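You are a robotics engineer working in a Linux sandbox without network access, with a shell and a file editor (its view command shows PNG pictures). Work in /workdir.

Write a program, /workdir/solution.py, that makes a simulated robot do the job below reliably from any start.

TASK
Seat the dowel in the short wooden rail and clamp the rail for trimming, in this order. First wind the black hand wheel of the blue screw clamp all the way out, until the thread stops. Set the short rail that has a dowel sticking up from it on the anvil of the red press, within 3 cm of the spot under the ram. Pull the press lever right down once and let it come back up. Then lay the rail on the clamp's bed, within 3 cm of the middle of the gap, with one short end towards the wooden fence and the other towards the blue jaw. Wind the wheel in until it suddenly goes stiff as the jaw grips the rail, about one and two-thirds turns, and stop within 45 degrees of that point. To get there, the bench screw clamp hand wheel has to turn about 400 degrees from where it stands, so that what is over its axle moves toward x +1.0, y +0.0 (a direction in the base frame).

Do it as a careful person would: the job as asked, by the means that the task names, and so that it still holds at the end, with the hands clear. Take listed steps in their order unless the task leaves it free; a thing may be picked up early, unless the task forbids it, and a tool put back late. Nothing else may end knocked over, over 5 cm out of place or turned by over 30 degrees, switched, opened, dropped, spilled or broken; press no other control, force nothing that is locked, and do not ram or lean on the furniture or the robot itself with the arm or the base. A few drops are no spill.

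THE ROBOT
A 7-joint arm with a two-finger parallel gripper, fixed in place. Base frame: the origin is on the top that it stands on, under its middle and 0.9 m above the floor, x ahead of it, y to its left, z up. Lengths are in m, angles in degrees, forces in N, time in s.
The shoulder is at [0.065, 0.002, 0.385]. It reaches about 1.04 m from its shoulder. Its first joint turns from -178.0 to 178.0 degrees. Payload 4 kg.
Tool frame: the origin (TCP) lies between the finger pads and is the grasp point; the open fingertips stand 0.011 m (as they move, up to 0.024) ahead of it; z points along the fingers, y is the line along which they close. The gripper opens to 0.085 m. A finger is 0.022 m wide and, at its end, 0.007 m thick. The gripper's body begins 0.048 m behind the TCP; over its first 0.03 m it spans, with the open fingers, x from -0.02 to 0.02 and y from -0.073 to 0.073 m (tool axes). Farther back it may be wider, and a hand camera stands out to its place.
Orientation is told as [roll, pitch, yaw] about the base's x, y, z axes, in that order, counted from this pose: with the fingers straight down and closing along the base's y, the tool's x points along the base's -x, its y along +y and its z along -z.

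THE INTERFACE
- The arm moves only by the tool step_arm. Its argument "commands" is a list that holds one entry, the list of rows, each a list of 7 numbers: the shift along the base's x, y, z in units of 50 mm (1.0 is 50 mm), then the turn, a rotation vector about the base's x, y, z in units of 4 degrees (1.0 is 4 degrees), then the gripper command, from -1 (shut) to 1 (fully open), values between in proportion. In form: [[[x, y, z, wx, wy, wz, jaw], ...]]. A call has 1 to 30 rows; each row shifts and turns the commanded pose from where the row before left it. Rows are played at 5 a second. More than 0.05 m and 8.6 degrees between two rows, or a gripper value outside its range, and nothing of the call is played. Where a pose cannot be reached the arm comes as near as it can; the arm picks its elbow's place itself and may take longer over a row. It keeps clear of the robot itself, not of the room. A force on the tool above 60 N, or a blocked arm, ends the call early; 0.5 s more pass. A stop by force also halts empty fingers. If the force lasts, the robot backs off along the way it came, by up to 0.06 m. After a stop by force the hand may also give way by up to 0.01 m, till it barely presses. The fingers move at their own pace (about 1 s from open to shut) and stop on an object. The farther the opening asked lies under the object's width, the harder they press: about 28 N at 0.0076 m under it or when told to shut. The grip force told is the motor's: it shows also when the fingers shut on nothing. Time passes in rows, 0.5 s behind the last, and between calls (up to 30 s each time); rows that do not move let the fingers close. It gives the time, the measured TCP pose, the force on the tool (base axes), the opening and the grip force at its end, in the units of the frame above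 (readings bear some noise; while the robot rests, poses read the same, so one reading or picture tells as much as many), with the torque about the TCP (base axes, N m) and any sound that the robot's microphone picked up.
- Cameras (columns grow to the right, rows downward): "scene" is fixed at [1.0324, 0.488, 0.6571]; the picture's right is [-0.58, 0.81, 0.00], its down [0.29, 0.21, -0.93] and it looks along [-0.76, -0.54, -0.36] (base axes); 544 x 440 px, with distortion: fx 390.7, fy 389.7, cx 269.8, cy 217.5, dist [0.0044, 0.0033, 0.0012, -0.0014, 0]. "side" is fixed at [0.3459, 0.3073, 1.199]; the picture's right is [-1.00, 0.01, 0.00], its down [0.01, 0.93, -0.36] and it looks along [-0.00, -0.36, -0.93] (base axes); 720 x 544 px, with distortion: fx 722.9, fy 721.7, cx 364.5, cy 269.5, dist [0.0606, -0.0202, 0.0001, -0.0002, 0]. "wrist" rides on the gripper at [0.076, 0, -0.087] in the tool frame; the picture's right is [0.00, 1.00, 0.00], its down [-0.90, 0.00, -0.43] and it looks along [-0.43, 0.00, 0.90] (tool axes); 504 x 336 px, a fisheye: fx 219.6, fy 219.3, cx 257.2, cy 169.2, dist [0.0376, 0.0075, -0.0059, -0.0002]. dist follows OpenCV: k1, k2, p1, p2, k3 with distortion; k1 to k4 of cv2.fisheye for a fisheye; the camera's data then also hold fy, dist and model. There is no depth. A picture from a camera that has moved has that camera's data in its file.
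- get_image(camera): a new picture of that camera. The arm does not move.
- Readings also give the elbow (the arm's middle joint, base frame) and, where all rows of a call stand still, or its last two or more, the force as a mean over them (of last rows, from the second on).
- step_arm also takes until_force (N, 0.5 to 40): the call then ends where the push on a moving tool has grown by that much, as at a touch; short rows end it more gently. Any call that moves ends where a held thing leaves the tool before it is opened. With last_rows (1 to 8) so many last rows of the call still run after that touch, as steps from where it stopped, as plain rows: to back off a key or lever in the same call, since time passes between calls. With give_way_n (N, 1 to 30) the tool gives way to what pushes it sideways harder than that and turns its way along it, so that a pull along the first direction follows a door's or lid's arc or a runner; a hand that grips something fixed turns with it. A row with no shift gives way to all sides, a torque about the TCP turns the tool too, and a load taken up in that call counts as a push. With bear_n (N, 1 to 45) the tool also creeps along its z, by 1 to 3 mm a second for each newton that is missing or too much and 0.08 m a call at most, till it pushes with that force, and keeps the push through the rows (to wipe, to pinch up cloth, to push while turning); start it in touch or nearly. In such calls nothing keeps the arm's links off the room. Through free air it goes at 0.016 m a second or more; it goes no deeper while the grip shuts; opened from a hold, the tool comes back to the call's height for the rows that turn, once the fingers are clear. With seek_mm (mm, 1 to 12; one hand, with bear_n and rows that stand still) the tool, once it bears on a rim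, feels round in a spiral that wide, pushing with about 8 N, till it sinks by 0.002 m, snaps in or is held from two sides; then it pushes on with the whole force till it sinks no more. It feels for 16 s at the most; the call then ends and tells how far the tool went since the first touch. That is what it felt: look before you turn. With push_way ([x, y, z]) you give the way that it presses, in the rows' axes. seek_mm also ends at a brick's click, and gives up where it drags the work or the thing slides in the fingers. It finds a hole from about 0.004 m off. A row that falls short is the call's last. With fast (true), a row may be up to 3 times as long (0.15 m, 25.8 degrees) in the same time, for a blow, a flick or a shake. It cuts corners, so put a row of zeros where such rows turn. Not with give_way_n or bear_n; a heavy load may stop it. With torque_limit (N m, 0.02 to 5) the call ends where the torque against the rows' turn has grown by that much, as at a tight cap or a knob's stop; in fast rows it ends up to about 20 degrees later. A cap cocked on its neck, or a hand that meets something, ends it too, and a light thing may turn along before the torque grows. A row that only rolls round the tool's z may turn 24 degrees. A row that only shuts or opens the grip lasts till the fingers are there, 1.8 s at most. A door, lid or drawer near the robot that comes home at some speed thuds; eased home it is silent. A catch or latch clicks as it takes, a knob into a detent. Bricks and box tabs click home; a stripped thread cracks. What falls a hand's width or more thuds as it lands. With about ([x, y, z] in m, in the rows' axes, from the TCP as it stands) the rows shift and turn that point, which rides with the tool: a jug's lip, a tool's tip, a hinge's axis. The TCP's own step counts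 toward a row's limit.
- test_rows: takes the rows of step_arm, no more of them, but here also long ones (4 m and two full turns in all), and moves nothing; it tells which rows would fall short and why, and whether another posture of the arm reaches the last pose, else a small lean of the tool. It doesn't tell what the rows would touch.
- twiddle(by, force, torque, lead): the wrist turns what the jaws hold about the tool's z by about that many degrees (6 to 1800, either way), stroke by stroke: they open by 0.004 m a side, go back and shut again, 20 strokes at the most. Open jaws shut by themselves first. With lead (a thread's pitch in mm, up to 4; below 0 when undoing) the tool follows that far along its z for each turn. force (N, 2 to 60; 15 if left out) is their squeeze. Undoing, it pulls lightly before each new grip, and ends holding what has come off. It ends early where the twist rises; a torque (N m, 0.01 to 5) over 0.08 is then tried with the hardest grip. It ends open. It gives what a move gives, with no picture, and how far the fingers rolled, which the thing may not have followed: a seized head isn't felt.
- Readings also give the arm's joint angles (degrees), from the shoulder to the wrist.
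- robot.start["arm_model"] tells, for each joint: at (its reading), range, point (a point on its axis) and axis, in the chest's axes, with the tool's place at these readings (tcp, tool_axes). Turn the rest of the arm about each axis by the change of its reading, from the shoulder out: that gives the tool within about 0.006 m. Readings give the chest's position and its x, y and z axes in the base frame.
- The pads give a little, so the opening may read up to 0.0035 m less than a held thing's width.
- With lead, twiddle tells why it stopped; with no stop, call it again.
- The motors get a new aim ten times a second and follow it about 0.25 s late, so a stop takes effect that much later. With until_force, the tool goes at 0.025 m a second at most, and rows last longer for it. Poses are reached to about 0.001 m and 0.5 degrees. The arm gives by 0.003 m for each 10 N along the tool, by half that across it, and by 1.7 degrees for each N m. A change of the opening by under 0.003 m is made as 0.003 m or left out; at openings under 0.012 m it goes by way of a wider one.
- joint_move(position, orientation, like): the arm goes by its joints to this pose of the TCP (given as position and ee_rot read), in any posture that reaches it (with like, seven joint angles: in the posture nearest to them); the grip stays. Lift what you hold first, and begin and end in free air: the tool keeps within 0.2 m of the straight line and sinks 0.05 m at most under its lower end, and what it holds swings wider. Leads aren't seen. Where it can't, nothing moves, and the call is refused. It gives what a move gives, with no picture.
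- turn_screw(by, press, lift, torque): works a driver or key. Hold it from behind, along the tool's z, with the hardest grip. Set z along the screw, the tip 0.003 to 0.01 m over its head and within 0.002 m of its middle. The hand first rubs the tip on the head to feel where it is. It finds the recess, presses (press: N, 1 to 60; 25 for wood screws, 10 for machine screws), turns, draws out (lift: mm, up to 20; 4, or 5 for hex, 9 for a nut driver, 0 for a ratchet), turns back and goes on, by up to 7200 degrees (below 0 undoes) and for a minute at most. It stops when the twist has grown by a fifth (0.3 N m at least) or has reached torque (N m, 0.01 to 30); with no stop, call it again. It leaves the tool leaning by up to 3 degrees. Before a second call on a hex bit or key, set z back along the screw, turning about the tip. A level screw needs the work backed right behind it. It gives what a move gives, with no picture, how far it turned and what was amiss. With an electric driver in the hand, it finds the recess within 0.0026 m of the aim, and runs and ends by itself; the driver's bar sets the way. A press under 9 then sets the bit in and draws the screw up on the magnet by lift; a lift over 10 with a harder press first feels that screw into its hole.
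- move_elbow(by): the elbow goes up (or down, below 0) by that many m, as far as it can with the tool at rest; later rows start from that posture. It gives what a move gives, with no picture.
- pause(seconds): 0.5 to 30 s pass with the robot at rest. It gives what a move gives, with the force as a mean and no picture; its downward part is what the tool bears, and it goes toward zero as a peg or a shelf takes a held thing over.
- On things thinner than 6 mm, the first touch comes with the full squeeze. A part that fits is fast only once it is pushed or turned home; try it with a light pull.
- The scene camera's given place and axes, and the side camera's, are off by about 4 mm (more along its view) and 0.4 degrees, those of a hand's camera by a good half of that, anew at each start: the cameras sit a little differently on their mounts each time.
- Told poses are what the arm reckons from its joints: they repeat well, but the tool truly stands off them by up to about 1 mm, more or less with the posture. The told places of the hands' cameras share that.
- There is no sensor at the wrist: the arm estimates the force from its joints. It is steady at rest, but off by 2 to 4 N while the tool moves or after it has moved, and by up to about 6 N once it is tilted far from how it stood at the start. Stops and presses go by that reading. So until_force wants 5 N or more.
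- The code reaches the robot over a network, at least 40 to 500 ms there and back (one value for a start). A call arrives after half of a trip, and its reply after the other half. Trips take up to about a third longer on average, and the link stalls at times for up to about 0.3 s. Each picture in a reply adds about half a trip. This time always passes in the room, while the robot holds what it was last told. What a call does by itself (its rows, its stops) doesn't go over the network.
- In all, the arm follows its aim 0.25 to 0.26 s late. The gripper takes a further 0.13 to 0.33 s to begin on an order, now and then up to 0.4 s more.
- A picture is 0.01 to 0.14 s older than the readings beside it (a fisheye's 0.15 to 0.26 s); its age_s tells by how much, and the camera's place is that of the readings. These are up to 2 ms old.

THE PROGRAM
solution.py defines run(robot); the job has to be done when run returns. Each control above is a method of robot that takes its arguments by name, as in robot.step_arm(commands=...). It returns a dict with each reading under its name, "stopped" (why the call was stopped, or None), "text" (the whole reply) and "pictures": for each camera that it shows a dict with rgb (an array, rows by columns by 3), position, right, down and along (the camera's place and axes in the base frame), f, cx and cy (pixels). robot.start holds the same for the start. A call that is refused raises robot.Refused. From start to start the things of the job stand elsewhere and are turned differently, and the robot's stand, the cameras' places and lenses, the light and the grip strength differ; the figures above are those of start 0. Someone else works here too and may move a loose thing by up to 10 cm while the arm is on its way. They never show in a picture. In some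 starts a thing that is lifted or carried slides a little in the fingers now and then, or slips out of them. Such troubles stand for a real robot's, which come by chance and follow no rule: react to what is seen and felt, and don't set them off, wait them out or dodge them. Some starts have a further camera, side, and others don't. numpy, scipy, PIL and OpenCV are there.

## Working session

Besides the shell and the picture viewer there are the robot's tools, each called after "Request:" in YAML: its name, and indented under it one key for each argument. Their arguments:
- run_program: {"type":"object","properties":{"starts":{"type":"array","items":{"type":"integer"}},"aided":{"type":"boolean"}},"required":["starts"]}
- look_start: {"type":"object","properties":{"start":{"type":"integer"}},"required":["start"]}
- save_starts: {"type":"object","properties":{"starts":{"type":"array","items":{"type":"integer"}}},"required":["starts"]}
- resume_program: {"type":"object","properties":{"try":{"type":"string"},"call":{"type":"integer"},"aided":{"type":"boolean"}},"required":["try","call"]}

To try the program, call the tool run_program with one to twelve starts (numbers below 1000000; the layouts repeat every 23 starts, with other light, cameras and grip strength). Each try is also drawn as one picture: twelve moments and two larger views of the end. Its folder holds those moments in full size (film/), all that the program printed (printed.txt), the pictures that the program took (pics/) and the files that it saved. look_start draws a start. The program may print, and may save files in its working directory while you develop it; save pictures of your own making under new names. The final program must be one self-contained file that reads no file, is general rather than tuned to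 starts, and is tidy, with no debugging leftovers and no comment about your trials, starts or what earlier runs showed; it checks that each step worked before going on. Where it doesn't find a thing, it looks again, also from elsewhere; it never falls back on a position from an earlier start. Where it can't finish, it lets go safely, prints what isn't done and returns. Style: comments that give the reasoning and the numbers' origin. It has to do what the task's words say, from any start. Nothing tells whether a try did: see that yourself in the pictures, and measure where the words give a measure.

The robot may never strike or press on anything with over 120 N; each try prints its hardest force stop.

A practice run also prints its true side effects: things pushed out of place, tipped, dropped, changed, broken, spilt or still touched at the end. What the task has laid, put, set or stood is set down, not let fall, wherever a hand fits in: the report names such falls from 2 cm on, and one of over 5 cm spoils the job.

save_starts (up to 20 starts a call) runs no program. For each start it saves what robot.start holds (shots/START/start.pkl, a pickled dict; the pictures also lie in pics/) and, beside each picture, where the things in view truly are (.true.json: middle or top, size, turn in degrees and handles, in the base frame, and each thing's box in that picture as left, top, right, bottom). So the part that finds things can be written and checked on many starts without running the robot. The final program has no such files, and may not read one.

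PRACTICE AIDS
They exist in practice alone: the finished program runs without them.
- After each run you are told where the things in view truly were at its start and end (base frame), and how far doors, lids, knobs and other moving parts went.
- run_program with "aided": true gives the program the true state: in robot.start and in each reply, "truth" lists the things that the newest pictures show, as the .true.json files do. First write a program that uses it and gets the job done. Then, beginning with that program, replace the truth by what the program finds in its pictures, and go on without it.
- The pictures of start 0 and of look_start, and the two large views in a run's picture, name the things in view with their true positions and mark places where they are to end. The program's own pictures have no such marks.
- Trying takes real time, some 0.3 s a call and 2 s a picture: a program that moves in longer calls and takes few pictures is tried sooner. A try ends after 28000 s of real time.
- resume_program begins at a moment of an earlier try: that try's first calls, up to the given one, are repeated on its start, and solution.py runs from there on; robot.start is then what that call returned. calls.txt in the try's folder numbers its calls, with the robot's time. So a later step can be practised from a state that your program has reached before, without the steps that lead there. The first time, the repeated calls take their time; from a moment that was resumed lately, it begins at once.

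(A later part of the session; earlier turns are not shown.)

Request:
run_program:
  starts: [0]
  aided: true

```text
start 0: the program ran to its end; ended at 280 s after 261 calls; force stops 1, the hardest at 65 N; side effects: none; picture: runs/007_start0/film.png
truly, at the start (base frame, m): bench screw clamp hand wheel middle [0.297, 0.142, 0.04], turned to 400.0 degrees (shut 0.0, open 1800.0); rail with a started dowel middle [0.474, -0.128, 0.015], turned 90.0 degrees; press anvil top [0.6, -0.12, 0.03], turned 180.0 degrees; dowel press lever middle [0.551, -0.165, 0.348], turned to -0.0 degrees (shut 0.0, open 100.0); clamp bed top [0.3, -0.165, 0.018], turned 180.0 degrees; dowel press ram middle [0.6, -0.12, 0.22], slid to -0.0 (shut 0.0, open 0.056)
truly, at the end (base frame, m): bench screw clamp hand wheel middle [0.299, 0.137, 0.045], turned to 655.2 degrees (shut 0.0, open 1800.0); rail with a started dowel middle [0.44, -0.143, 0.015], turned 90.0 degrees; press anvil top [0.6, -0.12, 0.03], turned 180.0 degrees; dowel press lever middle [0.551, -0.165, 0.348], turned to -0.0 degrees (shut 0.0, open 100.0); clamp bed top [0.3, -0.165, 0.018], turned 180.0 degrees; bench screw clamp jaw middle [0.3, -0.054, 0.039], slid to 0.0146 (shut 0.0, open 0.04); beech dowel middle [0.44, -0.143, 0.037], slid to 0.0 (shut 0.0, open 0.016); dowel press ram middle [0.6, -0.12, 0.22], slid to 0.0 (shut 0.0, open 0.056)
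truly, parts that move: bench screw clamp hand wheel turns from 0 (shut) to 1800 (open) degrees: 400 at the start, 0 to 655.2 on the way, 655.2 at the end; dowel press lever turns from 0 (shut) to 100 (open) degrees: -0 at the start, -0 to 100 on the way, -0 at the end; dowel press ram slides from 0 (shut) to 56 (open) mm: -0 at the start, -0 to 56 on the way, 0 at the end; bench screw clamp jaw slides from 0 (shut) to 40 (open) mm: 8.9 at the start, 0 to 14.6 on the way, 14.6 at the end; beech dowel slides from 0 (shut) to 16 (open) mm: 0 at the start, 0 to 0 on the way, 0 at the end; air brad nailer safety nose slides from 0 (shut) to 4 (open) mm: -0 at the start, -0 to -0 on the way, -0 at the end
138, 0.044])]
back 262.8 [0.3051, 0.1409, 0.0439] [-68.8, -5.2, -76.0] F [-1.3, -0.3, 0.6] M [0.03, -0.22, -0.56] 0.0853 0.0 [14.6, 85.2, -16.2, 67.7, 5.8, 96.9, 70.0]
grip 264.7 [0.3048, 0.1403, 0.044] [-69.1, -5.5, -76.0] F [-1.4, 0.0, 4.0] M [0.26, -0.29, -0.61] 0.0713 27.4 
   truth [('p hand wheel', 583.4, [0.302, 0.138, 0.044])]
 8 6 265.6 [0.3046, 0.1401, 0.0445] [-63.2, -6.9, -76.6] F [-0.6, 0.0, 2.5] M [0.06, -0.14, -0.69] 0.0713 27.1 
   truth [('p hand wheel', 589.3, [0.302, 0.138, 0.045])]
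 8 12 266.5 [0.3041, 0.14, 0.0449] [-57.1, -8.2, -77.5] F [-0.7, -1.0, 3.7] M [0.13, -0.16, -0.46] 0.0713 27.1 
   truth [('p hand wheel', 595.5, [0.302, 0.138, 0.045])]
 8 18 267.4 [0.3038, 0.1398, 0.0454] [-51.1, -9.5, -78.4] F [-1.4, -0.1, 4.3] M [0.14, -0.41, -0.57] 0.0713 27.0 
   truth [('p hand wheel', 601.6, [0.302, 0.138, 0.045])]
 8 24 268.3 [0.3035, 0.1396, 0.0457] [-45.1, -10.6, -79.5] F [-0.9, -0.5, 5.3] M [0.12, -0.33, -0.57] 0.0713 27.6 
   truth [('p hand wheel', 607.6, [0.301, 0.138, 0.045])]
 8 30 269.2 [0.3031, 0.1395, 0.0461] [-39.0, -11.7, -80.7] F [-1.6, 0.2, 5.2] M [0.1, -0.39, -0.31] 0.0713 27.7 
   truth [('p hand wheel', 613.7, [0.301, 0.138, 0.045])]
 8 36 270.1 [0.3026, 0.1393, 0.0464] [-33.0, -12.5, -82.0] F [-1.5, -0.5, 5.4] M [0.24, -0.12, -0.55] 0.0713 27.2 
   truth [('p hand wheel', 619.6, [0.301, 0.138, 0.045])]
 8 42 271.1 [0.3022, 0.1392, 0.0467] [-27.0, -13.3, -83.3] F [-1.2, 0.2, 2.9] M [-0.01, -0.15, -0.43] 0.0713 27.3 
   truth [('p hand wheel', 625.6, [0.3, 0.137, 0.045])]
 8 48 272.0 [0.3017, 0.1391, 0.0471] [-20.7, -13.9, -84.8] F [-1.8, -1.2, 4.5] M [0.23, -0.36, -0.37] 0.0713 27.6 
   truth [('p hand wheel', 631.6, [0.3, 0.137, 0.045])]
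 8 54 273.0 [0.3012, 0.139, 0.0472] [-14.7, -14.4, -86.3] F [-1.2, -1.6, 3.8] M [0.23, -0.3, -0.35] 0.0713 27.6 
   truth [('p hand wheel', 637.4, [0.3, 0.137, 0.045])]
 8 60 273.9 [0.3006, 0.139, 0.0472] [-8.3, -14.8, -88.0] F [-1.9, -1.0, 3.5] M [0.05, -0.19, -0.1] 0.0713 27.6 
   truth [('p hand wheel', 643.6, [0.299, 0.137, 0.045])]
 8 66 274.9 [0.3, 0.1388, 0.0474] [-2.3, -15.0, -89.5] F [0.4, -1.7, 2.8] M [0.13, 0.03, -0.09] 0.0713 27.3 
   truth [('p hand wheel', 649.3, [0.299, 0.137, 0.045])]
 8 72 275.8 [0.2995, 0.1387, 0.0474] [3.8, -14.9, -91.2] F [-0.5, -1.7, 3.8] M [0.41, 0.18, -0.05] 0.0707 27.3 
   truth [('p hand wheel', 655.2, [0.299, 0.137, 0.045])]
   truth [('p hand wheel', 655.2, [0.299, 0.137, 0.045])]
   truth [('p hand wheel', 655.2, [0.299, 0.137, 0.045])]
```

```bash
cd /workdir; cat runs/007_start0/printed.txt | sed "s/p hand wheel//" | cut -c1-200
```

```text
jm [30. 51. -0. 94. -1. 68. 65.] 5.1 [0.3506, 0.1692, 0.1295] [-31.0, -13.0, -82.2] F [-1.1, 0.1, 0.8] M [0.16, -0.22, -0.17] 0.0853 0.1 [28.4, 51.4, -1.7, 94.2, 0.6, 67.7, 64.0]
at 6.7 [0.3024, 0.1436, 0.0463] [-31.0, -13.0, -82.1] F [-1.6, -0.2, 0.5] M [0.08, -0.36, -0.24] 0.0853 0.0 
back 9.0 [0.2998, 0.1435, 0.0469] [4.2, -14.9, -91.3] F [-0.9, 0.0, 0.1] M [0.04, -0.22, -0.03] 0.0853 0.1 [57.8, 50.1, 16.7, 132.2, 3.4, 7.1, 39.8]
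grip 10.9 [0.2994, 0.1436, 0.0468] [4.1, -15.0, -91.3] F [-2.6, 1.8, 0.2] M [0.2, -0.11, -0.09] 0.0713 27.2 
   truth [('', 400.1, [0.297, 0.142, 0.04])]
 0 tl 14.1 [0.3047, 0.1454, 0.044] [-68.3, -5.6, -76.1] F [-1.3, 4.7, 0.2] M [-0.16, -0.45, -0.58] 0.0713 27.4 
   truth [('', 328.9, [0.297, 0.144, 0.044])]
back 18.2 [0.2995, 0.1448, 0.0476] [4.3, -14.8, -91.1] F [-1.1, 0.3, 0.4] M [-0.04, -0.15, -0.21] 0.0849 0.0 [57.7, 49.9, 16.3, 132.3, 6.9, 7.0, 36.4]
grip 19.9 [0.2993, 0.1449, 0.0474] [4.3, -14.9, -91.0] F [-0.1, 0.4, 0.3] M [0.04, -0.17, -0.1] 0.0716 28.0 
   truth [('', 328.9, [0.297, 0.144, 0.044])]
 1 6 20.8 [0.2999, 0.145, 0.0475] [-1.9, -15.2, -89.3] F [-1.3, 1.3, -0.5] M [-0.06, -0.27, 0.22] 0.0716 27.5 
 1 12 21.5 [0.3005, 0.1452, 0.0477] [-8.1, -15.1, -87.6] F [-0.3, 1.8, 0.9] M [-0.16, -0.14, -0.12] 0.0716 27.1 
 1 18 22.4 [0.3011, 0.1455, 0.0475] [-14.4, -14.5, -86.1] F [0.7, 2.4, 0.1] M [-0.22, -0.13, -0.19] 0.0716 28.2 
 1 24 23.2 [0.3016, 0.1456, 0.0474] [-20.4, -14.1, -84.6] F [0.8, 2.1, -0.5] M [-0.2, -0.22, -0.1] 0.0716 27.9 
 1 30 24.0 [0.3023, 0.1455, 0.0473] [-26.7, -13.4, -83.1] F [0.3, 2.0, 0.9] M [-0.2, -0.29, -0.01] 0.0716 27.6 
 1 36 24.8 [0.3029, 0.1459, 0.0468] [-32.9, -12.6, -81.7] F [0.7, 1.2, 1.1] M [0.01, -0.52, -0.27] 0.0716 27.7 
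 1 42 25.5 [0.3034, 0.1461, 0.0465] [-38.8, -11.7, -80.5] F [0.7, 1.5, 0.3] M [-0.11, -0.43, -0.17] 0.0716 27.7 
 1 48 26.3 [0.3036, 0.1461, 0.0461] [-45.1, -10.6, -79.2] F [0.0, 2.1, 0.6] M [-0.15, -0.41, -0.44] 0.0716 27.9 
 1 54 27.1 [0.304, 0.1462, 0.0457] [-50.7, -9.5, -78.3] F [0.1, 2.6, 0.3] M [-0.21, -0.53, 0.04] 0.0716 27.6 
 1 60 28.0 [0.3047, 0.1466, 0.0453] [-56.8, -8.2, -77.3] F [-0.5, 0.7, 0.1] M [0.18, -0.47, -0.45] 0.0716 27.5 
 1 66 28.8 [0.305, 0.1467, 0.0448] [-62.8, -6.9, -76.5] F [0.7, 2.9, 1.0] M [0.1, -0.51, -0.61] 0.0716 28.0 
 1 72 29.6 [0.305, 0.1468, 0.0443] [-68.7, -5.4, -75.8] F [1.0, 2.0, 0.0] M [0.14, -0.15, -0.64] 0.0716 27.6 
   truth [('', 256.5, [0.301, 0.146, 0.045])]
back 33.3 [0.2995, 0.1455, 0.0482] [4.2, -14.8, -91.1] F [-0.5, 1.0, 0.5] M [0.04, -0.05, -0.07] 0.0849 0.0 [57.4, 49.7, 15.9, 132.2, 7.8, 7.3, 35.5]
grip 35.2 [0.2991, 0.1451, 0.0472] [4.2, -14.9, -91.1] F [-1.0, -0.9, 1.3] M [0.3, -0.11, 0.07] 0.0701 28.4 
   truth [('', 256.8, [0.301, 0.146, 0.045])]
 2 tl 38.3 [0.3052, 0.147, 0.0446] [-68.6, -5.3, -75.8] F [1.9, -2.9, 0.1] M [0.06, -0.3, -0.36] 0.0698 27.0 
   truth [('', 185.6, [0.303, 0.147, 0.042])]
back 42.2 [0.2988, 0.1468, 0.0476] [4.2, -14.7, -91.0] F [-0.4, -0.3, -0.1] M [0.21, -0.06, -0.09] 0.0853 0.1 [57.3, 49.8, 15.5, 132.1, 9.8, 7.3, 33.4]
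grip 44.1 [0.2989, 0.1467, 0.0478] [4.3, -14.8, -90.9] F [-0.7, -0.3, -0.4] M [0.18, -0.18, -0.1] 0.0716 27.4 
   truth [('', 185.5, [0.303, 0.147, 0.042])]
 3 tl 47.2 [0.3056, 0.1488, 0.0447] [-68.4, -5.4, -75.9] F [2.2, 1.7, 0.1] M [-0.05, -0.28, -0.44] 0.0719 27.8 
   truth [('', 113.7, [0.301, 0.149, 0.039])]
back 51.3 [0.2991, 0.1481, 0.0484] [4.1, -14.8, -91.0] F [-0.3, -1.2, 0.7] M [0.26, 0.0, -0.03] 0.0853 0.1 [57.0, 49.6, 14.8, 131.8, 13.3, 8.0, 29.8]
grip 53.2 [0.2994, 0.1481, 0.0481] [4.2, -15.0, -90.9] F [-0.4, -1.1, 1.0] M [0.25, 0.0, 0.03] 0.0704 27.2 
   truth [('', 113.1, [0.301, 0.149, 0.039])]
 4 tl 56.4 [0.3059, 0.1499, 0.0444] [-68.5, -5.4, -76.1] F [2.1, 1.6, -0.6] M [0.05, -0.28, -0.32] 0.0704 27.1 
   truth [('', 40.9, [0.297, 0.15, 0.04])]
back 60.3 [0.2989, 0.1496, 0.049] [4.1, -14.6, -91.2] F [0.0, -0.8, -0.3] M [0.07, 0.06, -0.02] 0.0853 0.0 [56.4, 49.4, 14.1, 131.7, 15.9, 8.2, 27.0]
grip 62.2 [0.2992, 0.1497, 0.0482] [4.3, -14.9, -91.2] F [-1.3, 0.7, 1.6] M [0.09, -0.22, -0.07] 0.0713 27.9 
   truth [('', 40.7, [0.297, 0.15, 0.04])]
 5 6 63.1 [0.3, 0.1495, 0.0483] [-2.2, -15.2, -89.5] F [0.3, 0.2, 0.7] M [-0.11, -0.19, -0.04] 0.0713 28.0 
   truth [('', 34.5, [0.297, 0.151, 0.04])]
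 5 12 64.0 [0.3004, 0.1496, 0.048] [-8.4, -15.1, -87.8] F [1.0, 1.7, -0.2] M [-0.32, -0.01, -0.15] 0.0713 27.5 
   truth [('', 28.6, [0.297, 0.151, 0.04])]
 5 18 64.9 [0.3012, 0.1501, 0.0484] [-14.5, -14.8, -86.2] F [0.6, 1.0, 1.3] M [0.05, -0.34, -0.23] 0.0713 27.6 
   truth [('', 22.7, [0.297, 0.151, 0.041])]
 5 24 65.8 [0.3017, 0.1501, 0.0479] [-20.6, -14.3, -84.7] F [0.6, 1.5, 0.2] M [-0.13, -0.29, -0.21] 0.0713 27.5 
   truth [('', 16.8, [0.297, 0.151, 0.041])]
 5 30 66.8 [0.3024, 0.1501, 0.0478] [-26.7, -13.5, -83.2] F [-0.9, 2.1, -0.4] M [-0.13, -0.48, -0.14] 0.0713 27.3 
   truth [('', 10.8, [0.297, 0.151, 0.041])]
 5 36 67.7 [0.303, 0.1505, 0.0476] [-32.7, -12.7, -81.8] F [0.2, 1.6, 0.0] M [-0.05, -0.23, -0.19] 0.0713 27.2 
   truth [('', 5.0, [0.297, 0.151, 0.042])]
 5 42 68.7 [0.3035, 0.1505, 0.0472] [-38.3, -11.7, -80.8] F [0.6, 1.4, 0.3] M [-0.24, -0.42, -0.36] 0.0713 28.0 
   truth [('', -0.0, [0.297, 0.151, 0.042])]
 5 48 69.6 [0.3049, 0.1505, 0.0475] [-44.1, -10.9, -79.4] F [1.6, 1.1, 1.3] M [-0.05, -0.85, -0.23] 0.0701 24.4 
   truth [('', -0.0, [0.297, 0.151, 0.042])]
 5 54 70.5 [0.3054, 0.1502, 0.047] [-48.3, -10.2, -79.0] F [0.5, 0.3, 1.7] M [-0.14, -1.64, -0.58] 0.0701 24.1 
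   truth [('', -0.0, [0.297, 0.151, 0.042])]
   truth [('', -0.0, [0.297, 0.151, 0.042])]
   truth [('', -0.0, [0.297, 0.151, 0.042])]
jm [ 12.  39.   0. 111.  43.  46.  43.] 76.6 [0.4739, -0.0636, 0.1709] [0.1, -29.8, -90.2] F [-1.4, -0.4, 0.2] M [0.09, -0.04, -0.16] 0.0853 0.0 [12.5, 39.1, 0.6, 110.6, 42.2, 45.6, 43.6]
rail 79.0 [0.4731, -0.0955, 0.0322] [-0.9, -29.8, -89.9] F [-6.5, -0.4, 26.5] M [0.2, 0.35, 0.23] 0.0809 2.5 
STOP stopped in row 1: the held thing left the tool; the commanded pose is now the measured one
grip 81.4 [0.4775, -0.0928, 0.0273] [0.5, -29.9, -90.0] F [-2.3, 0.9, 5.3] M [0.07, -0.15, 0.03] 0.045 3.0 
lift 82.4 [0.4733, -0.0934, 0.0611] [-0.1, -30.2, -89.7] F [-1.3, -0.2, 0.3] M [0.1, -0.15, -0.1] 0.0155 19.0 
in 85.3 [0.6, -0.0849, 0.0616] [-0.1, -30.2, -89.7] F [-1.9, -0.6, 0.6] M [0.05, -0.18, -0.12] 0.0 20.1 
STOP stopped in row 4: the force on the tool changed by as much as was asked; the commanded pose now lies on the row's line, as far along as the tool got
down 86.7 [0.6001, -0.0844, 0.056] [-0.1, -30.2, -89.7] F [-1.1, 0.6, 1.0] M [0.07, -0.19, -0.03] 0.0 18.8 
jm [  9.  22.   0.  57.  10. 102.  83.] 94.2 [0.5202, 0.0201, 0.5298] [0.0, -9.9, -90.3] F [-0.1, -1.3, 1.3] M [0.24, -0.04, -0.11] 0.0849 0.1 [7.9, 22.1, -1.7, 56.9, 10.7, 102.5, 82.4]
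ball 98.5 [0.5506, -0.1837, 0.4607] [-0.1, -10.0, -90.0] F [-1.0, -0.6, 0.5] M [0.09, -0.03, 0.1] 0.0849 0.0 [-14.4, 27.4, 0.9, 61.3, 9.3, 88.8, 105.2]
grip 100.5 [0.5497, -0.1833, 0.4602] [-0.2, -10.0, -90.0] F [-3.9, -0.5, 1.0] M [0.25, -0.45, 0.09] 0.0316 27.8 
lever 10 ft 4.4 fr 0.2 101.9 [0.5496, -0.1447, 0.4621] [-0.2, -10.4, -90.2] F [-2.2, -4.4, 0.3] M [0.27, -0.2, -0.07] 0.0316 27.7 
lever 20 ft 4.5 fr 0.2 103.1 [0.5496, -0.105, 0.4569] [-0.2, -10.4, -90.3] F [-2.8, -4.4, 1.1] M [0.07, -0.52, 0.26] 0.0316 28.5 
lever 30 ft 3.6 fr -1.7 104.2 [0.5495, -0.0665, 0.4454] [-0.1, -10.4, -90.2] F [-1.4, -4.0, -0.2] M [-0.28, -0.44, -0.03] 0.0316 27.4 
lever 40 ft 5.2 fr -3.2 105.4 [0.5498, -0.0309, 0.4275] [-0.1, -10.5, -90.3] F [-1.6, -6.1, 0.0] M [0.01, -0.49, 0.06] 0.0316 27.2 
   truth [('tarted dowel', None, [0.453, -0.102, 0.015]), (' press lever', 39.2, [0.551, -0.087, 0.331]), ('el press ram', 0.022, [0.6, -0.12, 0.198]), ('beech dowel', 0.0, [0.453, -0.102, 0.037])]
lever 44 ft 5.2 fr -3.2 106.5 [0.5497, -0.017, 0.4185] [-0.1, -10.5, -90.3] F [-2.0, -6.1, 0.4] M [-0.03, -0.39, 0.06] 0.0316 27.9 
lever 48 ft 5.0 fr -2.7 107.5 [0.5497, -0.0046, 0.4089] [-0.1, -10.5, -90.3] F [-0.8, -5.6, 1.1] M [-0.15, -0.36, 0.07] 0.0316 27.7 
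lever 52 ft 3.7 fr -3.7 108.5 [0.5498, 0.0075, 0.398] [0.0, -10.5, -90.3] F [-2.8, -5.2, -0.1] M [-0.05, -0.38, 0.25] 0.0316 28.2 
lever 56 ft 4.8 fr -3.7 109.5 [0.5497, 0.019, 0.3865] [-0.1, -10.5, -90.3] F [-2.9, -6.0, 1.1] M [-0.11, -0.47, 0.19] 0.0316 27.5 
lever 60 ft 4.2 fr -3.7 110.5 [0.55, 0.0288, 0.3749] [0.0, -10.5, -90.3] F [-2.3, -5.5, 1.0] M [-0.12, -0.43, 0.03] 0.0316 27.8 
   truth [('tarted dowel', None, [0.453, -0.102, 0.015]), (' press lever', 58.9, [0.551, -0.057, 0.304]), ('el press ram', 0.033, [0.6, -0.12, 0.187]), ('beech dowel', 0.0, [0.453, -0.102, 0.037])]
lever 64 ft 4.2 fr -4.8 111.6 [0.5497, 0.0386, 0.3622] [-0.1, -10.5, -90.3] F [-2.2, -6.3, 0.8] M [-0.14, -0.48, 0.08] 0.0316 28.0 
lever 68 ft 5.3 fr -4.9 112.5 [0.5495, 0.0476, 0.3479] [-0.1, -10.6, -90.2] F [-3.7, -6.9, 2.1] M [-0.08, -0.42, 0.13] 0.0316 28.2 
lever 72 ft 5.8 fr -4.4 113.5 [0.5498, 0.0551, 0.3343] [0.0, -10.5, -90.2] F [-3.2, -6.5, 3.3] M [0.0, -0.29, 0.01] 0.0316 27.4 
   truth [('tarted dowel', None, [0.453, -0.102, 0.015]), (' press lever', 70.7, [0.551, -0.044, 0.283]), ('el press ram', 0.0396, [0.6, -0.12, 0.18]), ('beech dowel', 0.0, [0.453, -0.102, 0.037])]
lever 76 ft 5.3 fr -4.7 114.6 [0.5496, 0.0621, 0.3194] [0.0, -10.5, -90.2] F [-2.3, -6.3, 3.1] M [-0.1, -0.22, 0.18] 0.0316 27.7 
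lever 80 ft 4.6 fr -4.2 115.6 [0.5498, 0.0679, 0.3046] [0.0, -10.5, -90.2] F [-3.5, -5.4, 3.1] M [0.05, -0.08, 0.01] 0.0316 27.3 
   truth [('tarted dowel', None, [0.453, -0.102, 0.015]), (' press lever', 78.6, [0.551, -0.037, 0.268]), ('el press ram', 0.044, [0.6, -0.12, 0.176]), ('beech dowel', 0.0, [0.453, -0.102, 0.037])]
lever 84 ft 4.9 fr -4.4 116.7 [0.5498, 0.0723, 0.2895] [0.0, -10.5, -90.2] F [-2.8, -5.5, 3.7] M [-0.07, -0.18, 0.19] 0.0316 28.2 
   truth [('tarted dowel', None, [0.453, -0.102, 0.015]), (' press lever', 82.5, [0.551, -0.035, 0.261]), ('el press ram', 0.0462, [0.6, -0.12, 0.174]), ('beech dowel', 0.0, [0.453, -0.102, 0.037])]
lever 88 ft 5.3 fr -4.4 117.8 [0.5495, 0.0762, 0.2731] [0.0, -10.4, -90.2] F [-3.8, -5.3, 4.4] M [0.06, -0.2, 0.11] 0.0316 27.9 
   truth [('tarted dowel', None, [0.453, -0.102, 0.015]), (' press lever', 86.5, [0.551, -0.033, 0.253]), ('el press ram', 0.0484, [0.6, -0.12, 0.172]), ('beech dowel', 0.0, [0.453, -0.102, 0.037])]
lever 92 ft 4.4 fr -4.5 118.9 [0.5496, 0.0789, 0.258] [0.0, -10.4, -90.2] F [-2.4, -5.0, 3.9] M [0.01, -0.18, 0.09] 0.0316 27.8 
   truth [('tarted dowel', None, [0.453, -0.102, 0.015]), (' press lever', 90.2, [0.551, -0.032, 0.245]), ('el press ram', 0.0505, [0.6, -0.12, 0.169]), ('beech dowel', 0.0, [0.453, -0.102, 0.037])]
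lever 96 ft 5.3 fr -4.1 120.0 [0.5497, 0.0804, 0.2418] [0.0, -10.4, -90.1] F [-3.9, -4.3, 5.1] M [-0.06, -0.21, 0.13] 0.0313 27.7 
   truth [('tarted dowel', None, [0.453, -0.102, 0.015]), (' press lever', 94.2, [0.551, -0.031, 0.237]), ('el press ram', 0.0528, [0.6, -0.12, 0.167]), ('beech dowel', 0.0, [0.453, -0.102, 0.037])]
lever 100 ft 5.5 fr -4.2 121.1 [0.5497, 0.0806, 0.2253] [0.0, -10.4, -90.1] F [-3.4, -4.0, 5.6] M [0.09, -0.09, 0.06] 0.0313 28.1 
   truth [('tarted dowel', None, [0.453, -0.102, 0.015]), (' press lever', 98.2, [0.551, -0.031, 0.228]), ('el press ram', 0.055, [0.6, -0.12, 0.165]), ('beech dowel', 0.0, [0.453, -0.102, 0.037])]
lever 104 ft 20.4 fr -8.0 122.2 [0.5497, 0.0806, 0.2175] [0.1, -10.0, -90.1] F [-7.9, -5.9, 21.1] M [0.21, -0.02, 0.15] 0.0313 27.7 
   truth [('tarted dowel', None, [0.453, -0.102, 0.015]), (' press lever', 100.0, [0.551, -0.031, 0.225]), ('el press ram', 0.056, [0.6, -0.12, 0.164]), ('beech dowel', 0.0, [0.453, -0.102, 0.037])]
lever 108 ft 5.2 fr -1.2 123.3 [0.5501, 0.0808, 0.1935] [0.5, -10.2, -90.0] F [-2.8, -0.3, 5.3] M [0.03, -0.3, 0.17] 0.0307 15.0 
   truth [('tarted dowel', None, [0.453, -0.102, 0.015]), (' press lever', 99.6, [0.551, -0.031, 0.226]), ('el press ram', 0.0558, [0.6, -0.12, 0.164]), ('beech dowel', 0.0, [0.453, -0.102, 0.037])]
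lever 112 ft 30.0 fr -5.5 124.5 [0.5512, 0.081, 0.1913] [0.8, -9.8, -90.0] F [-10.3, 1.8, 30.4] M [0.36, -0.3, 0.13] 0.0307 13.7 
   truth [('tarted dowel', None, [0.453, -0.102, 0.015]), (' press lever', 100.0, [0.551, -0.031, 0.225]), ('el press ram', 0.056, [0.6, -0.12, 0.164]), ('beech dowel', 0.0, [0.453, -0.102, 0.037])]
up 128.3 [0.5489, -0.1676, 0.4406] [-1.3, -8.8, -89.1] F [-9.2, 22.6, -33.7] M [0.12, -0.16, -0.15] 0.0291 26.4 
   truth [('tarted dowel', None, [0.453, -0.102, 0.015]), (' press lever', -0.0, [0.551, -0.165, 0.348]), ('el press ram', 0.0, [0.6, -0.12, 0.22])]
jm [17. 55.  0. 80. 34. 59. 51.] 137.2 [0.5995, 0.0152, 0.1304] [0.0, -29.9, -89.9] F [-1.5, -0.8, -0.4] M [0.15, -0.08, 0.12] 0.0849 0.0 [17.4, 55.3, 0.2, 80.5, 33.6, 58.7, 51.4]
STOP stopped in row 2: the force on the tool passed its limit at 65 N (the readings are from after the stop); the commanded pose is now the measured one
down 146.7 [0.4774, -0.105, 0.0559] [1.3, -30.6, -91.0] F [-2.0, 0.3, 3.2] M [0.14, -0.08, -0.14] 0.0 22.1 
ba 152.9 [0.47, -0.1399, 0.023] [-1.1, 0.1, -90.0] F [-1.4, -0.3, 9.9] M [0.25, 0.05, -0.07] 0.0797 0.0 [-29.2, 55.8, -15.3, 107.3, 35.2, 22.9, 77.2]
STOP stopped in row 2: the held thing left the tool; the commanded pose is now the measured one
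ba 163.6 [0.2959, -0.1574, 0.0436] [0.4, -0.1, -89.9] F [0.3, -0.2, 0.9] M [0.24, 0.01, 0.03] 0.0 22.6 [-28.1, 48.2, 8.0, 137.8, 44.8, -8.6, 79.0]
STOP stopped in row 2: the force on the tool changed by as much as was asked; the commanded pose now lies on the row's line, as far along as the tool got
down 164.7 [0.2957, -0.1574, 0.0422] [0.3, -0.1, -89.9] F [-0.5, 0.3, 0.7] M [0.1, 0.01, -0.01] 0.0 22.8 
jm [30. 52.  0. 93. -1. 68. 64.] 173.2 [0.3506, 0.1785, 0.13] [-30.7, -13.0, -82.3] F [-1.2, -1.1, 0.3] M [0.28, -0.42, -0.3] 0.0849 0.0 [29.3, 51.6, -1.7, 93.5, 0.1, 68.0, 63.2]
at 174.8 [0.3016, 0.1516, 0.0462] [-30.9, -13.1, -82.3] F [-1.2, -0.5, 1.2] M [0.26, -0.29, -0.22] 0.0849 0.0 
back 177.1 [0.3045, 0.1521, 0.0441] [-68.6, -5.7, -75.9] F [-1.9, -1.0, 0.5] M [0.13, -0.23, -0.61] 0.0849 0.0 [20.5, 84.1, -6.8, 67.1, -2.1, 97.1, 75.5]
grip 179.2 [0.3043, 0.152, 0.0439] [-68.6, -5.7, -75.9] F [-1.8, -0.7, 0.6] M [0.09, -0.25, -0.56] 0.0713 27.3 
   truth [('', 0.1, [0.297, 0.151, 0.042])]
 0 tl 182.5 [0.2993, 0.1502, 0.0471] [4.2, -14.7, -91.4] F [-1.5, -1.7, -0.7] M [0.3, -0.17, -0.26] 0.0713 27.2 
   truth [('', 72.3, [0.299, 0.15, 0.039])]
back 186.3 [0.3054, 0.1508, 0.0436] [-68.4, -5.5, -76.2] F [-0.4, 0.4, 0.2] M [-0.09, -0.33, -0.68] 0.0853 0.1 [19.4, 84.1, -8.4, 67.2, -0.8, 96.8, 74.7]
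grip 188.2 [0.3044, 0.1506, 0.0439] [-68.5, -5.5, -76.1] F [-0.9, 0.1, 0.6] M [0.15, -0.26, -0.65] 0.0707 27.4 
   truth [('', 72.3, [0.299, 0.15, 0.039])]
 1 6 189.3 [0.3042, 0.1504, 0.0443] [-62.7, -6.9, -76.8] F [-0.3, -1.0, -0.3] M [0.24, -0.11, -0.74] 0.0707 28.4 
 1 12 190.0 [0.3038, 0.1502, 0.0446] [-56.9, -8.1, -77.6] F [0.1, -0.6, -0.2] M [0.16, -0.16, -0.62] 0.0707 27.7 
 1 18 190.8 [0.3035, 0.1501, 0.045] [-50.9, -9.4, -78.6] F [-0.7, -0.4, 0.0] M [0.05, -0.28, -0.71] 0.0707 27.9 
 1 24 191.6 [0.3033, 0.1501, 0.0456] [-45.0, -10.5, -79.7] F [-1.2, -1.5, -0.4] M [0.16, -0.19, -0.49] 0.0707 27.2 
 1 30 192.4 [0.3029, 0.1499, 0.0459] [-39.2, -11.4, -80.8] F [-1.5, -2.1, -0.3] M [0.3, -0.3, -0.51] 0.0707 27.4 
 1 36 193.2 [0.3024, 0.1498, 0.0462] [-32.7, -12.4, -82.1] F [-2.0, -2.0, 0.0] M [0.3, -0.23, -0.45] 0.0707 27.3 
 1 42 193.9 [0.302, 0.1497, 0.0464] [-26.9, -13.2, -83.4] F [-3.0, -2.4, -0.3] M [0.27, -0.36, -0.27] 0.0707 27.7 
 1 48 194.7 [0.3014, 0.1495, 0.0465] [-20.6, -13.9, -84.8] F [-2.4, -2.2, 0.3] M [0.24, -0.09, -0.33] 0.0707 27.1 
 1 54 195.6 [0.3009, 0.1494, 0.0466] [-14.6, -14.5, -86.2] F [-1.7, -1.9, 0.8] M [-0.1, -0.12, -0.27] 0.0707 27.0 
 1 60 196.4 [0.3006, 0.1495, 0.0469] [-8.3, -14.8, -87.9] F [-2.6, -3.3, 1.1] M [0.29, -0.31, -0.29] 0.0707 27.7 
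 1 66 197.2 [0.3001, 0.1494, 0.047] [-2.3, -14.8, -89.5] F [-2.8, -2.5, 0.1] M [0.09, -0.12, -0.15] 0.0707 27.3 
 1 72 197.9 [0.2995, 0.1491, 0.0472] [4.0, -14.8, -91.1] F [-2.8, -3.3, -0.1] M [0.45, -0.28, -0.09] 0.0707 27.9 
   truth [('', 143.7, [0.303, 0.148, 0.04])]
back 202.0 [0.3052, 0.1498, 0.0439] [-68.4, -5.5, -76.1] F [-1.8, -0.1, 1.3] M [0.11, -0.48, -0.56] 0.0853 0.0 [19.0, 84.1, -9.2, 67.4, -0.2, 96.7, 74.2]
grip 203.8 [0.305, 0.1499, 0.044] [-68.5, -5.5, -76.1] F [-2.4, 0.4, 0.9] M [0.07, -0.45, -0.52] 0.0716 27.8 
   truth [('', 144.0, [0.303, 0.148, 0.04])]
 2 tl 206.9 [0.2994, 0.148, 0.0476] [4.1, -14.8, -91.4] F [-2.1, -1.2, 3.3] M [0.4, -0.24, -0.32] 0.0716 27.7 
   truth [('', 216.1, [0.303, 0.147, 0.044])]
back 210.7 [0.3053, 0.1482, 0.0433] [-68.6, -5.7, -76.2] F [-1.2, 0.1, -0.2] M [0.07, -0.44, -0.47] 0.0853 0.1 [18.4, 84.4, -9.9, 67.2, 0.5, 96.9, 73.5]
grip 212.5 [0.3046, 0.1482, 0.0439] [-68.7, -5.7, -76.1] F [-1.0, -0.9, -0.5] M [0.09, -0.24, -0.58] 0.0698 27.8 
   truth [('', 216.9, [0.303, 0.147, 0.044])]
 3 tl 215.6 [0.2995, 0.1464, 0.0477] [4.3, -14.7, -91.4] F [-0.9, -1.6, 3.3] M [0.3, -0.08, -0.3] 0.0698 27.2 
   truth [('', 289.2, [0.299, 0.145, 0.045])]
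back 220.1 [0.305, 0.1475, 0.0433] [-68.4, -5.5, -76.0] F [-0.1, -0.6, 0.7] M [0.3, -0.45, -0.64] 0.0853 0.0 [17.5, 84.4, -11.8, 67.5, 2.0, 96.7, 72.5]
grip 221.9 [0.305, 0.1476, 0.0442] [-68.6, -5.5, -76.0] F [-1.4, -0.8, 3.8] M [0.16, -0.5, -0.58] 0.0716 27.4 
   truth [('', 289.8, [0.299, 0.145, 0.045])]
 4 tl 225.1 [0.2995, 0.1455, 0.0476] [4.4, -14.7, -91.5] F [-2.1, 0.6, 4.4] M [0.02, -0.1, -0.25] 0.0719 27.8 
   truth [('', 362.2, [0.297, 0.143, 0.042])]
back 228.7 [0.3049, 0.1458, 0.0432] [-68.4, -5.4, -76.0] F [-1.8, -0.2, 0.6] M [0.13, -0.45, -0.59] 0.0853 0.0 [16.8, 84.6, -12.9, 67.7, 3.0, 96.5, 71.9]
grip 230.6 [0.3043, 0.1463, 0.044] [-68.8, -5.5, -76.0] F [-2.6, 1.1, 3.8] M [0.13, -0.56, -0.62] 0.0704 27.3 
   truth [('', 363.9, [0.297, 0.143, 0.042])]
STOP stopped in row 12: the torque grew by the amount asked; the commanded pose is now the measured one
 5 tl 234.4 [0.2994, 0.144, 0.0467] [4.2, -14.8, -91.8] F [-0.9, -0.5, -0.6] M [0.41, -0.06, -0.06] 0.0698 26.5 
   truth [('', 437.8, [0.299, 0.142, 0.039])]
back 238.4 [0.3047, 0.1429, 0.0439] [-68.8, -5.4, -76.3] F [-1.2, 0.1, 0.1] M [0.02, -0.39, -0.54] 0.0853 0.0 [15.0, 85.1, -15.5, 67.6, 5.0, 97.0, 70.2]
grip 240.3 [0.3046, 0.1429, 0.0441] [-69.0, -5.5, -76.2] F [-1.9, -1.4, 0.3] M [0.09, -0.21, -0.88] 0.0716 26.6 
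   truth [('', 437.8, [0.299, 0.142, 0.039])]
 6 tl 243.4 [0.2994, 0.1412, 0.0472] [4.1, -14.7, -91.4] F [-0.6, -1.7, 4.2] M [0.43, -0.11, -0.3] 0.0716 27.4 
   truth [('', 510.1, [0.303, 0.14, 0.04])]
back 247.1 [0.3055, 0.1415, 0.043] [-68.8, -5.5, -76.1] F [-0.6, -1.6, 0.6] M [0.12, -0.47, -0.72] 0.0853 0.1 [14.2, 85.5, -17.1, 67.4, 6.5, 97.1, 69.1]
grip 249.0 [0.3044, 0.1414, 0.044] [-68.9, -5.5, -76.0] F [-1.2, -1.1, 1.7] M [0.21, -0.17, -0.78] 0.0713 27.7 
   truth [('', 510.1, [0.303, 0.14, 0.04])]
 7 6 249.9 [0.3042, 0.1413, 0.0444] [-63.2, -6.9, -76.7] F [-1.5, -1.5, 3.3] M [0.41, -0.47, -0.76] 0.0713 27.9 
 7 12 250.7 [0.3041, 0.141, 0.045] [-57.1, -8.3, -77.5] F [-1.0, -0.8, 4.2] M [0.24, -0.26, -0.58] 0.0713 27.4 
 7 18 251.6 [0.3038, 0.1409, 0.0454] [-51.3, -9.5, -78.5] F [-1.2, -0.1, 5.3] M [0.02, -0.11, -0.5] 0.0713 27.7 
 7 24 252.4 [0.3034, 0.1407, 0.0458] [-45.1, -10.7, -79.6] F [-1.2, 0.6, 3.9] M [0.04, -0.27, -0.51] 0.0707 27.8 
 7 30 253.2 [0.303, 0.1405, 0.0462] [-39.3, -11.7, -80.7] F [-1.6, -0.9, 4.0] M [-0.05, -0.31, -0.55] 0.0707 27.6 
 7 36 253.9 [0.3023, 0.1403, 0.0465] [-33.0, -12.7, -82.1] F [-2.1, -1.6, 4.2] M [0.14, -0.29, -0.52] 0.0707 27.8 
 7 42 254.7 [0.3018, 0.1401, 0.0467] [-27.2, -13.5, -83.5] F [-1.7, -0.5, 4.3] M [0.03, -0.11, -0.61] 0.0707 27.4 
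 7 48 255.5 [0.3014, 0.14, 0.0467] [-20.9, -14.1, -85.0] F [-2.3, -1.9, 4.5] M [0.22, -0.33, -0.44] 0.0707 26.8 
 7 54 256.4 [0.3009, 0.1398, 0.0469] [-15.0, -14.5, -86.5] F [-1.1, -0.9, 4.5] M [0.07, 0.07, -0.45] 0.0707 27.3 
 7 60 257.2 [0.3005, 0.1398, 0.0471] [-8.4, -14.7, -88.2] F [-2.8, -0.9, 3.1] M [0.12, -0.2, -0.46] 0.0707 27.6 
 7 66 258.0 [0.3, 0.1396, 0.0471] [-2.4, -14.8, -89.8] F [-2.1, -1.8, 3.4] M [0.18, -0.28, -0.42] 0.0707 26.9 
 7 72 258.7 [0.2993, 0.1397, 0.0472] [4.0, -14.7, -91.5] F [-2.6, -2.2, 3.9] M [0.42, -0.24, -0.28] 0.0707 26.9 
   truth [('', 583.0, [0.302, 0.138, 0.044])]
back 262.8 [0.3051, 0.1409, 0.0439] [-68.8, -5.2, -76.0] F [-1.3, -0.3, 0.6] M [0.03, -0.22, -0.56] 0.0853 0.0 [14.6, 85.2, -16.2, 67.7, 5.8, 96.9, 70.0]
grip 264.7 [0.3048, 0.1403, 0.044] [-69.1, -5.5, -76.0] F [-1.4, 0.0, 4.0] M [0.26, -0.29, -0.61] 0.0713 27.4 
   truth [('', 583.4, [0.302, 0.138, 0.044])]
 8 6 265.6 [0.3046, 0.1401, 0.0445] [-63.2, -6.9, -76.6] F [-0.6, 0.0, 2.5] M [0.06, -0.14, -0.69] 0.0713 27.1 
   truth [('', 589.3, [0.302, 0.138, 0.045])]
 8 12 266.5 [0.3041, 0.14, 0.0449] [-57.1, -8.2, -77.5] F [-0.7, -1.0, 3.7] M [0.13, -0.16, -0.46] 0.0713 27.1 
   truth [('', 595.5, [0.302, 0.138, 0.045])]
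 8 18 267.4 [0.3038, 0.1398, 0.0454] [-51.1, -9.5, -78.4] F [-1.4, -0.1, 4.3] M [0.14, -0.41, -0.57] 0.0713 27.0 
   truth [('', 601.6, [0.302, 0.138, 0.045])]
 8 24 268.3 [0.3035, 0.1396, 0.0457] [-45.1, -10.6, -79.5] F [-0.9, -0.5, 5.3] M [0.12, -0.33, -0.57] 0.0713 27.6 
   truth [('', 607.6, [0.301, 0.138, 0.045])]
 8 30 269.2 [0.3031, 0.1395, 0.0461] [-39.0, -11.7, -80.7] F [-1.6, 0.2, 5.2] M [0.1, -0.39, -0.31] 0.0713 27.7 
   truth [('', 613.7, [0.301, 0.138, 0.045])]
 8 36 270.1 [0.3026, 0.1393, 0.0464] [-33.0, -12.5, -82.0] F [-1.5, -0.5, 5.4] M [0.24, -0.12, -0.55] 0.0713 27.2 
   truth [('', 619.6, [0.301, 0.138, 0.045])]
 8 42 271.1 [0.3022, 0.1392, 0.0467] [-27.0, -13.3, -83.3] F [-1.2, 0.2, 2.9] M [-0.01, -0.15, -0.43] 0.0713 27.3 
   truth [('', 625.6, [0.3, 0.137, 0.045])]
 8 48 272.0 [0.3017, 0.1391, 0.0471] [-20.7, -13.9, -84.8] F [-1.8, -1.2, 4.5] M [0.23, -0.36, -0.37] 0.0713 27.6 
   truth [('', 631.6, [0.3, 0.137, 0.045])]
 8 54 273.0 [0.3012, 0.139, 0.0472] [-14.7, -14.4, -86.3] F [-1.2, -1.6, 3.8] M [0.23, -0.3, -0.35] 0.0713 27.6 
   truth [('', 637.4, [0.3, 0.137, 0.045])]
 8 60 273.9 [0.3006, 0.139, 0.0472] [-8.3, -14.8, -88.0] F [-1.9, -1.0, 3.5] M [0.05, -0.19, -0.1] 0.0713 27.6 
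   truth [('', 643.6, [0.299, 0.137, 0.045])]
 8 66 274.9 [0.3, 0.1388, 0.0474] [-2.3, -15.0, -89.5] F [0.4, -1.7, 2.8] M [0.13, 0.03, -0.09] 0.0713 27.3 
   truth [('', 649.3, [0.299, 0.137, 0.045])]
 8 72 275.8 [0.2995, 0.1387, 0.0474] [3.8, -14.9, -91.2] F [-0.5, -1.7, 3.8] M [0.41, 0.18, -0.05] 0.0707 27.3 
   truth [('', 655.2, [0.299, 0.137, 0.045])]
   truth [('', 655.2, [0.299, 0.137, 0.045])]
   truth [('', 655.2, [0.299, 0.137, 0.045])]
```

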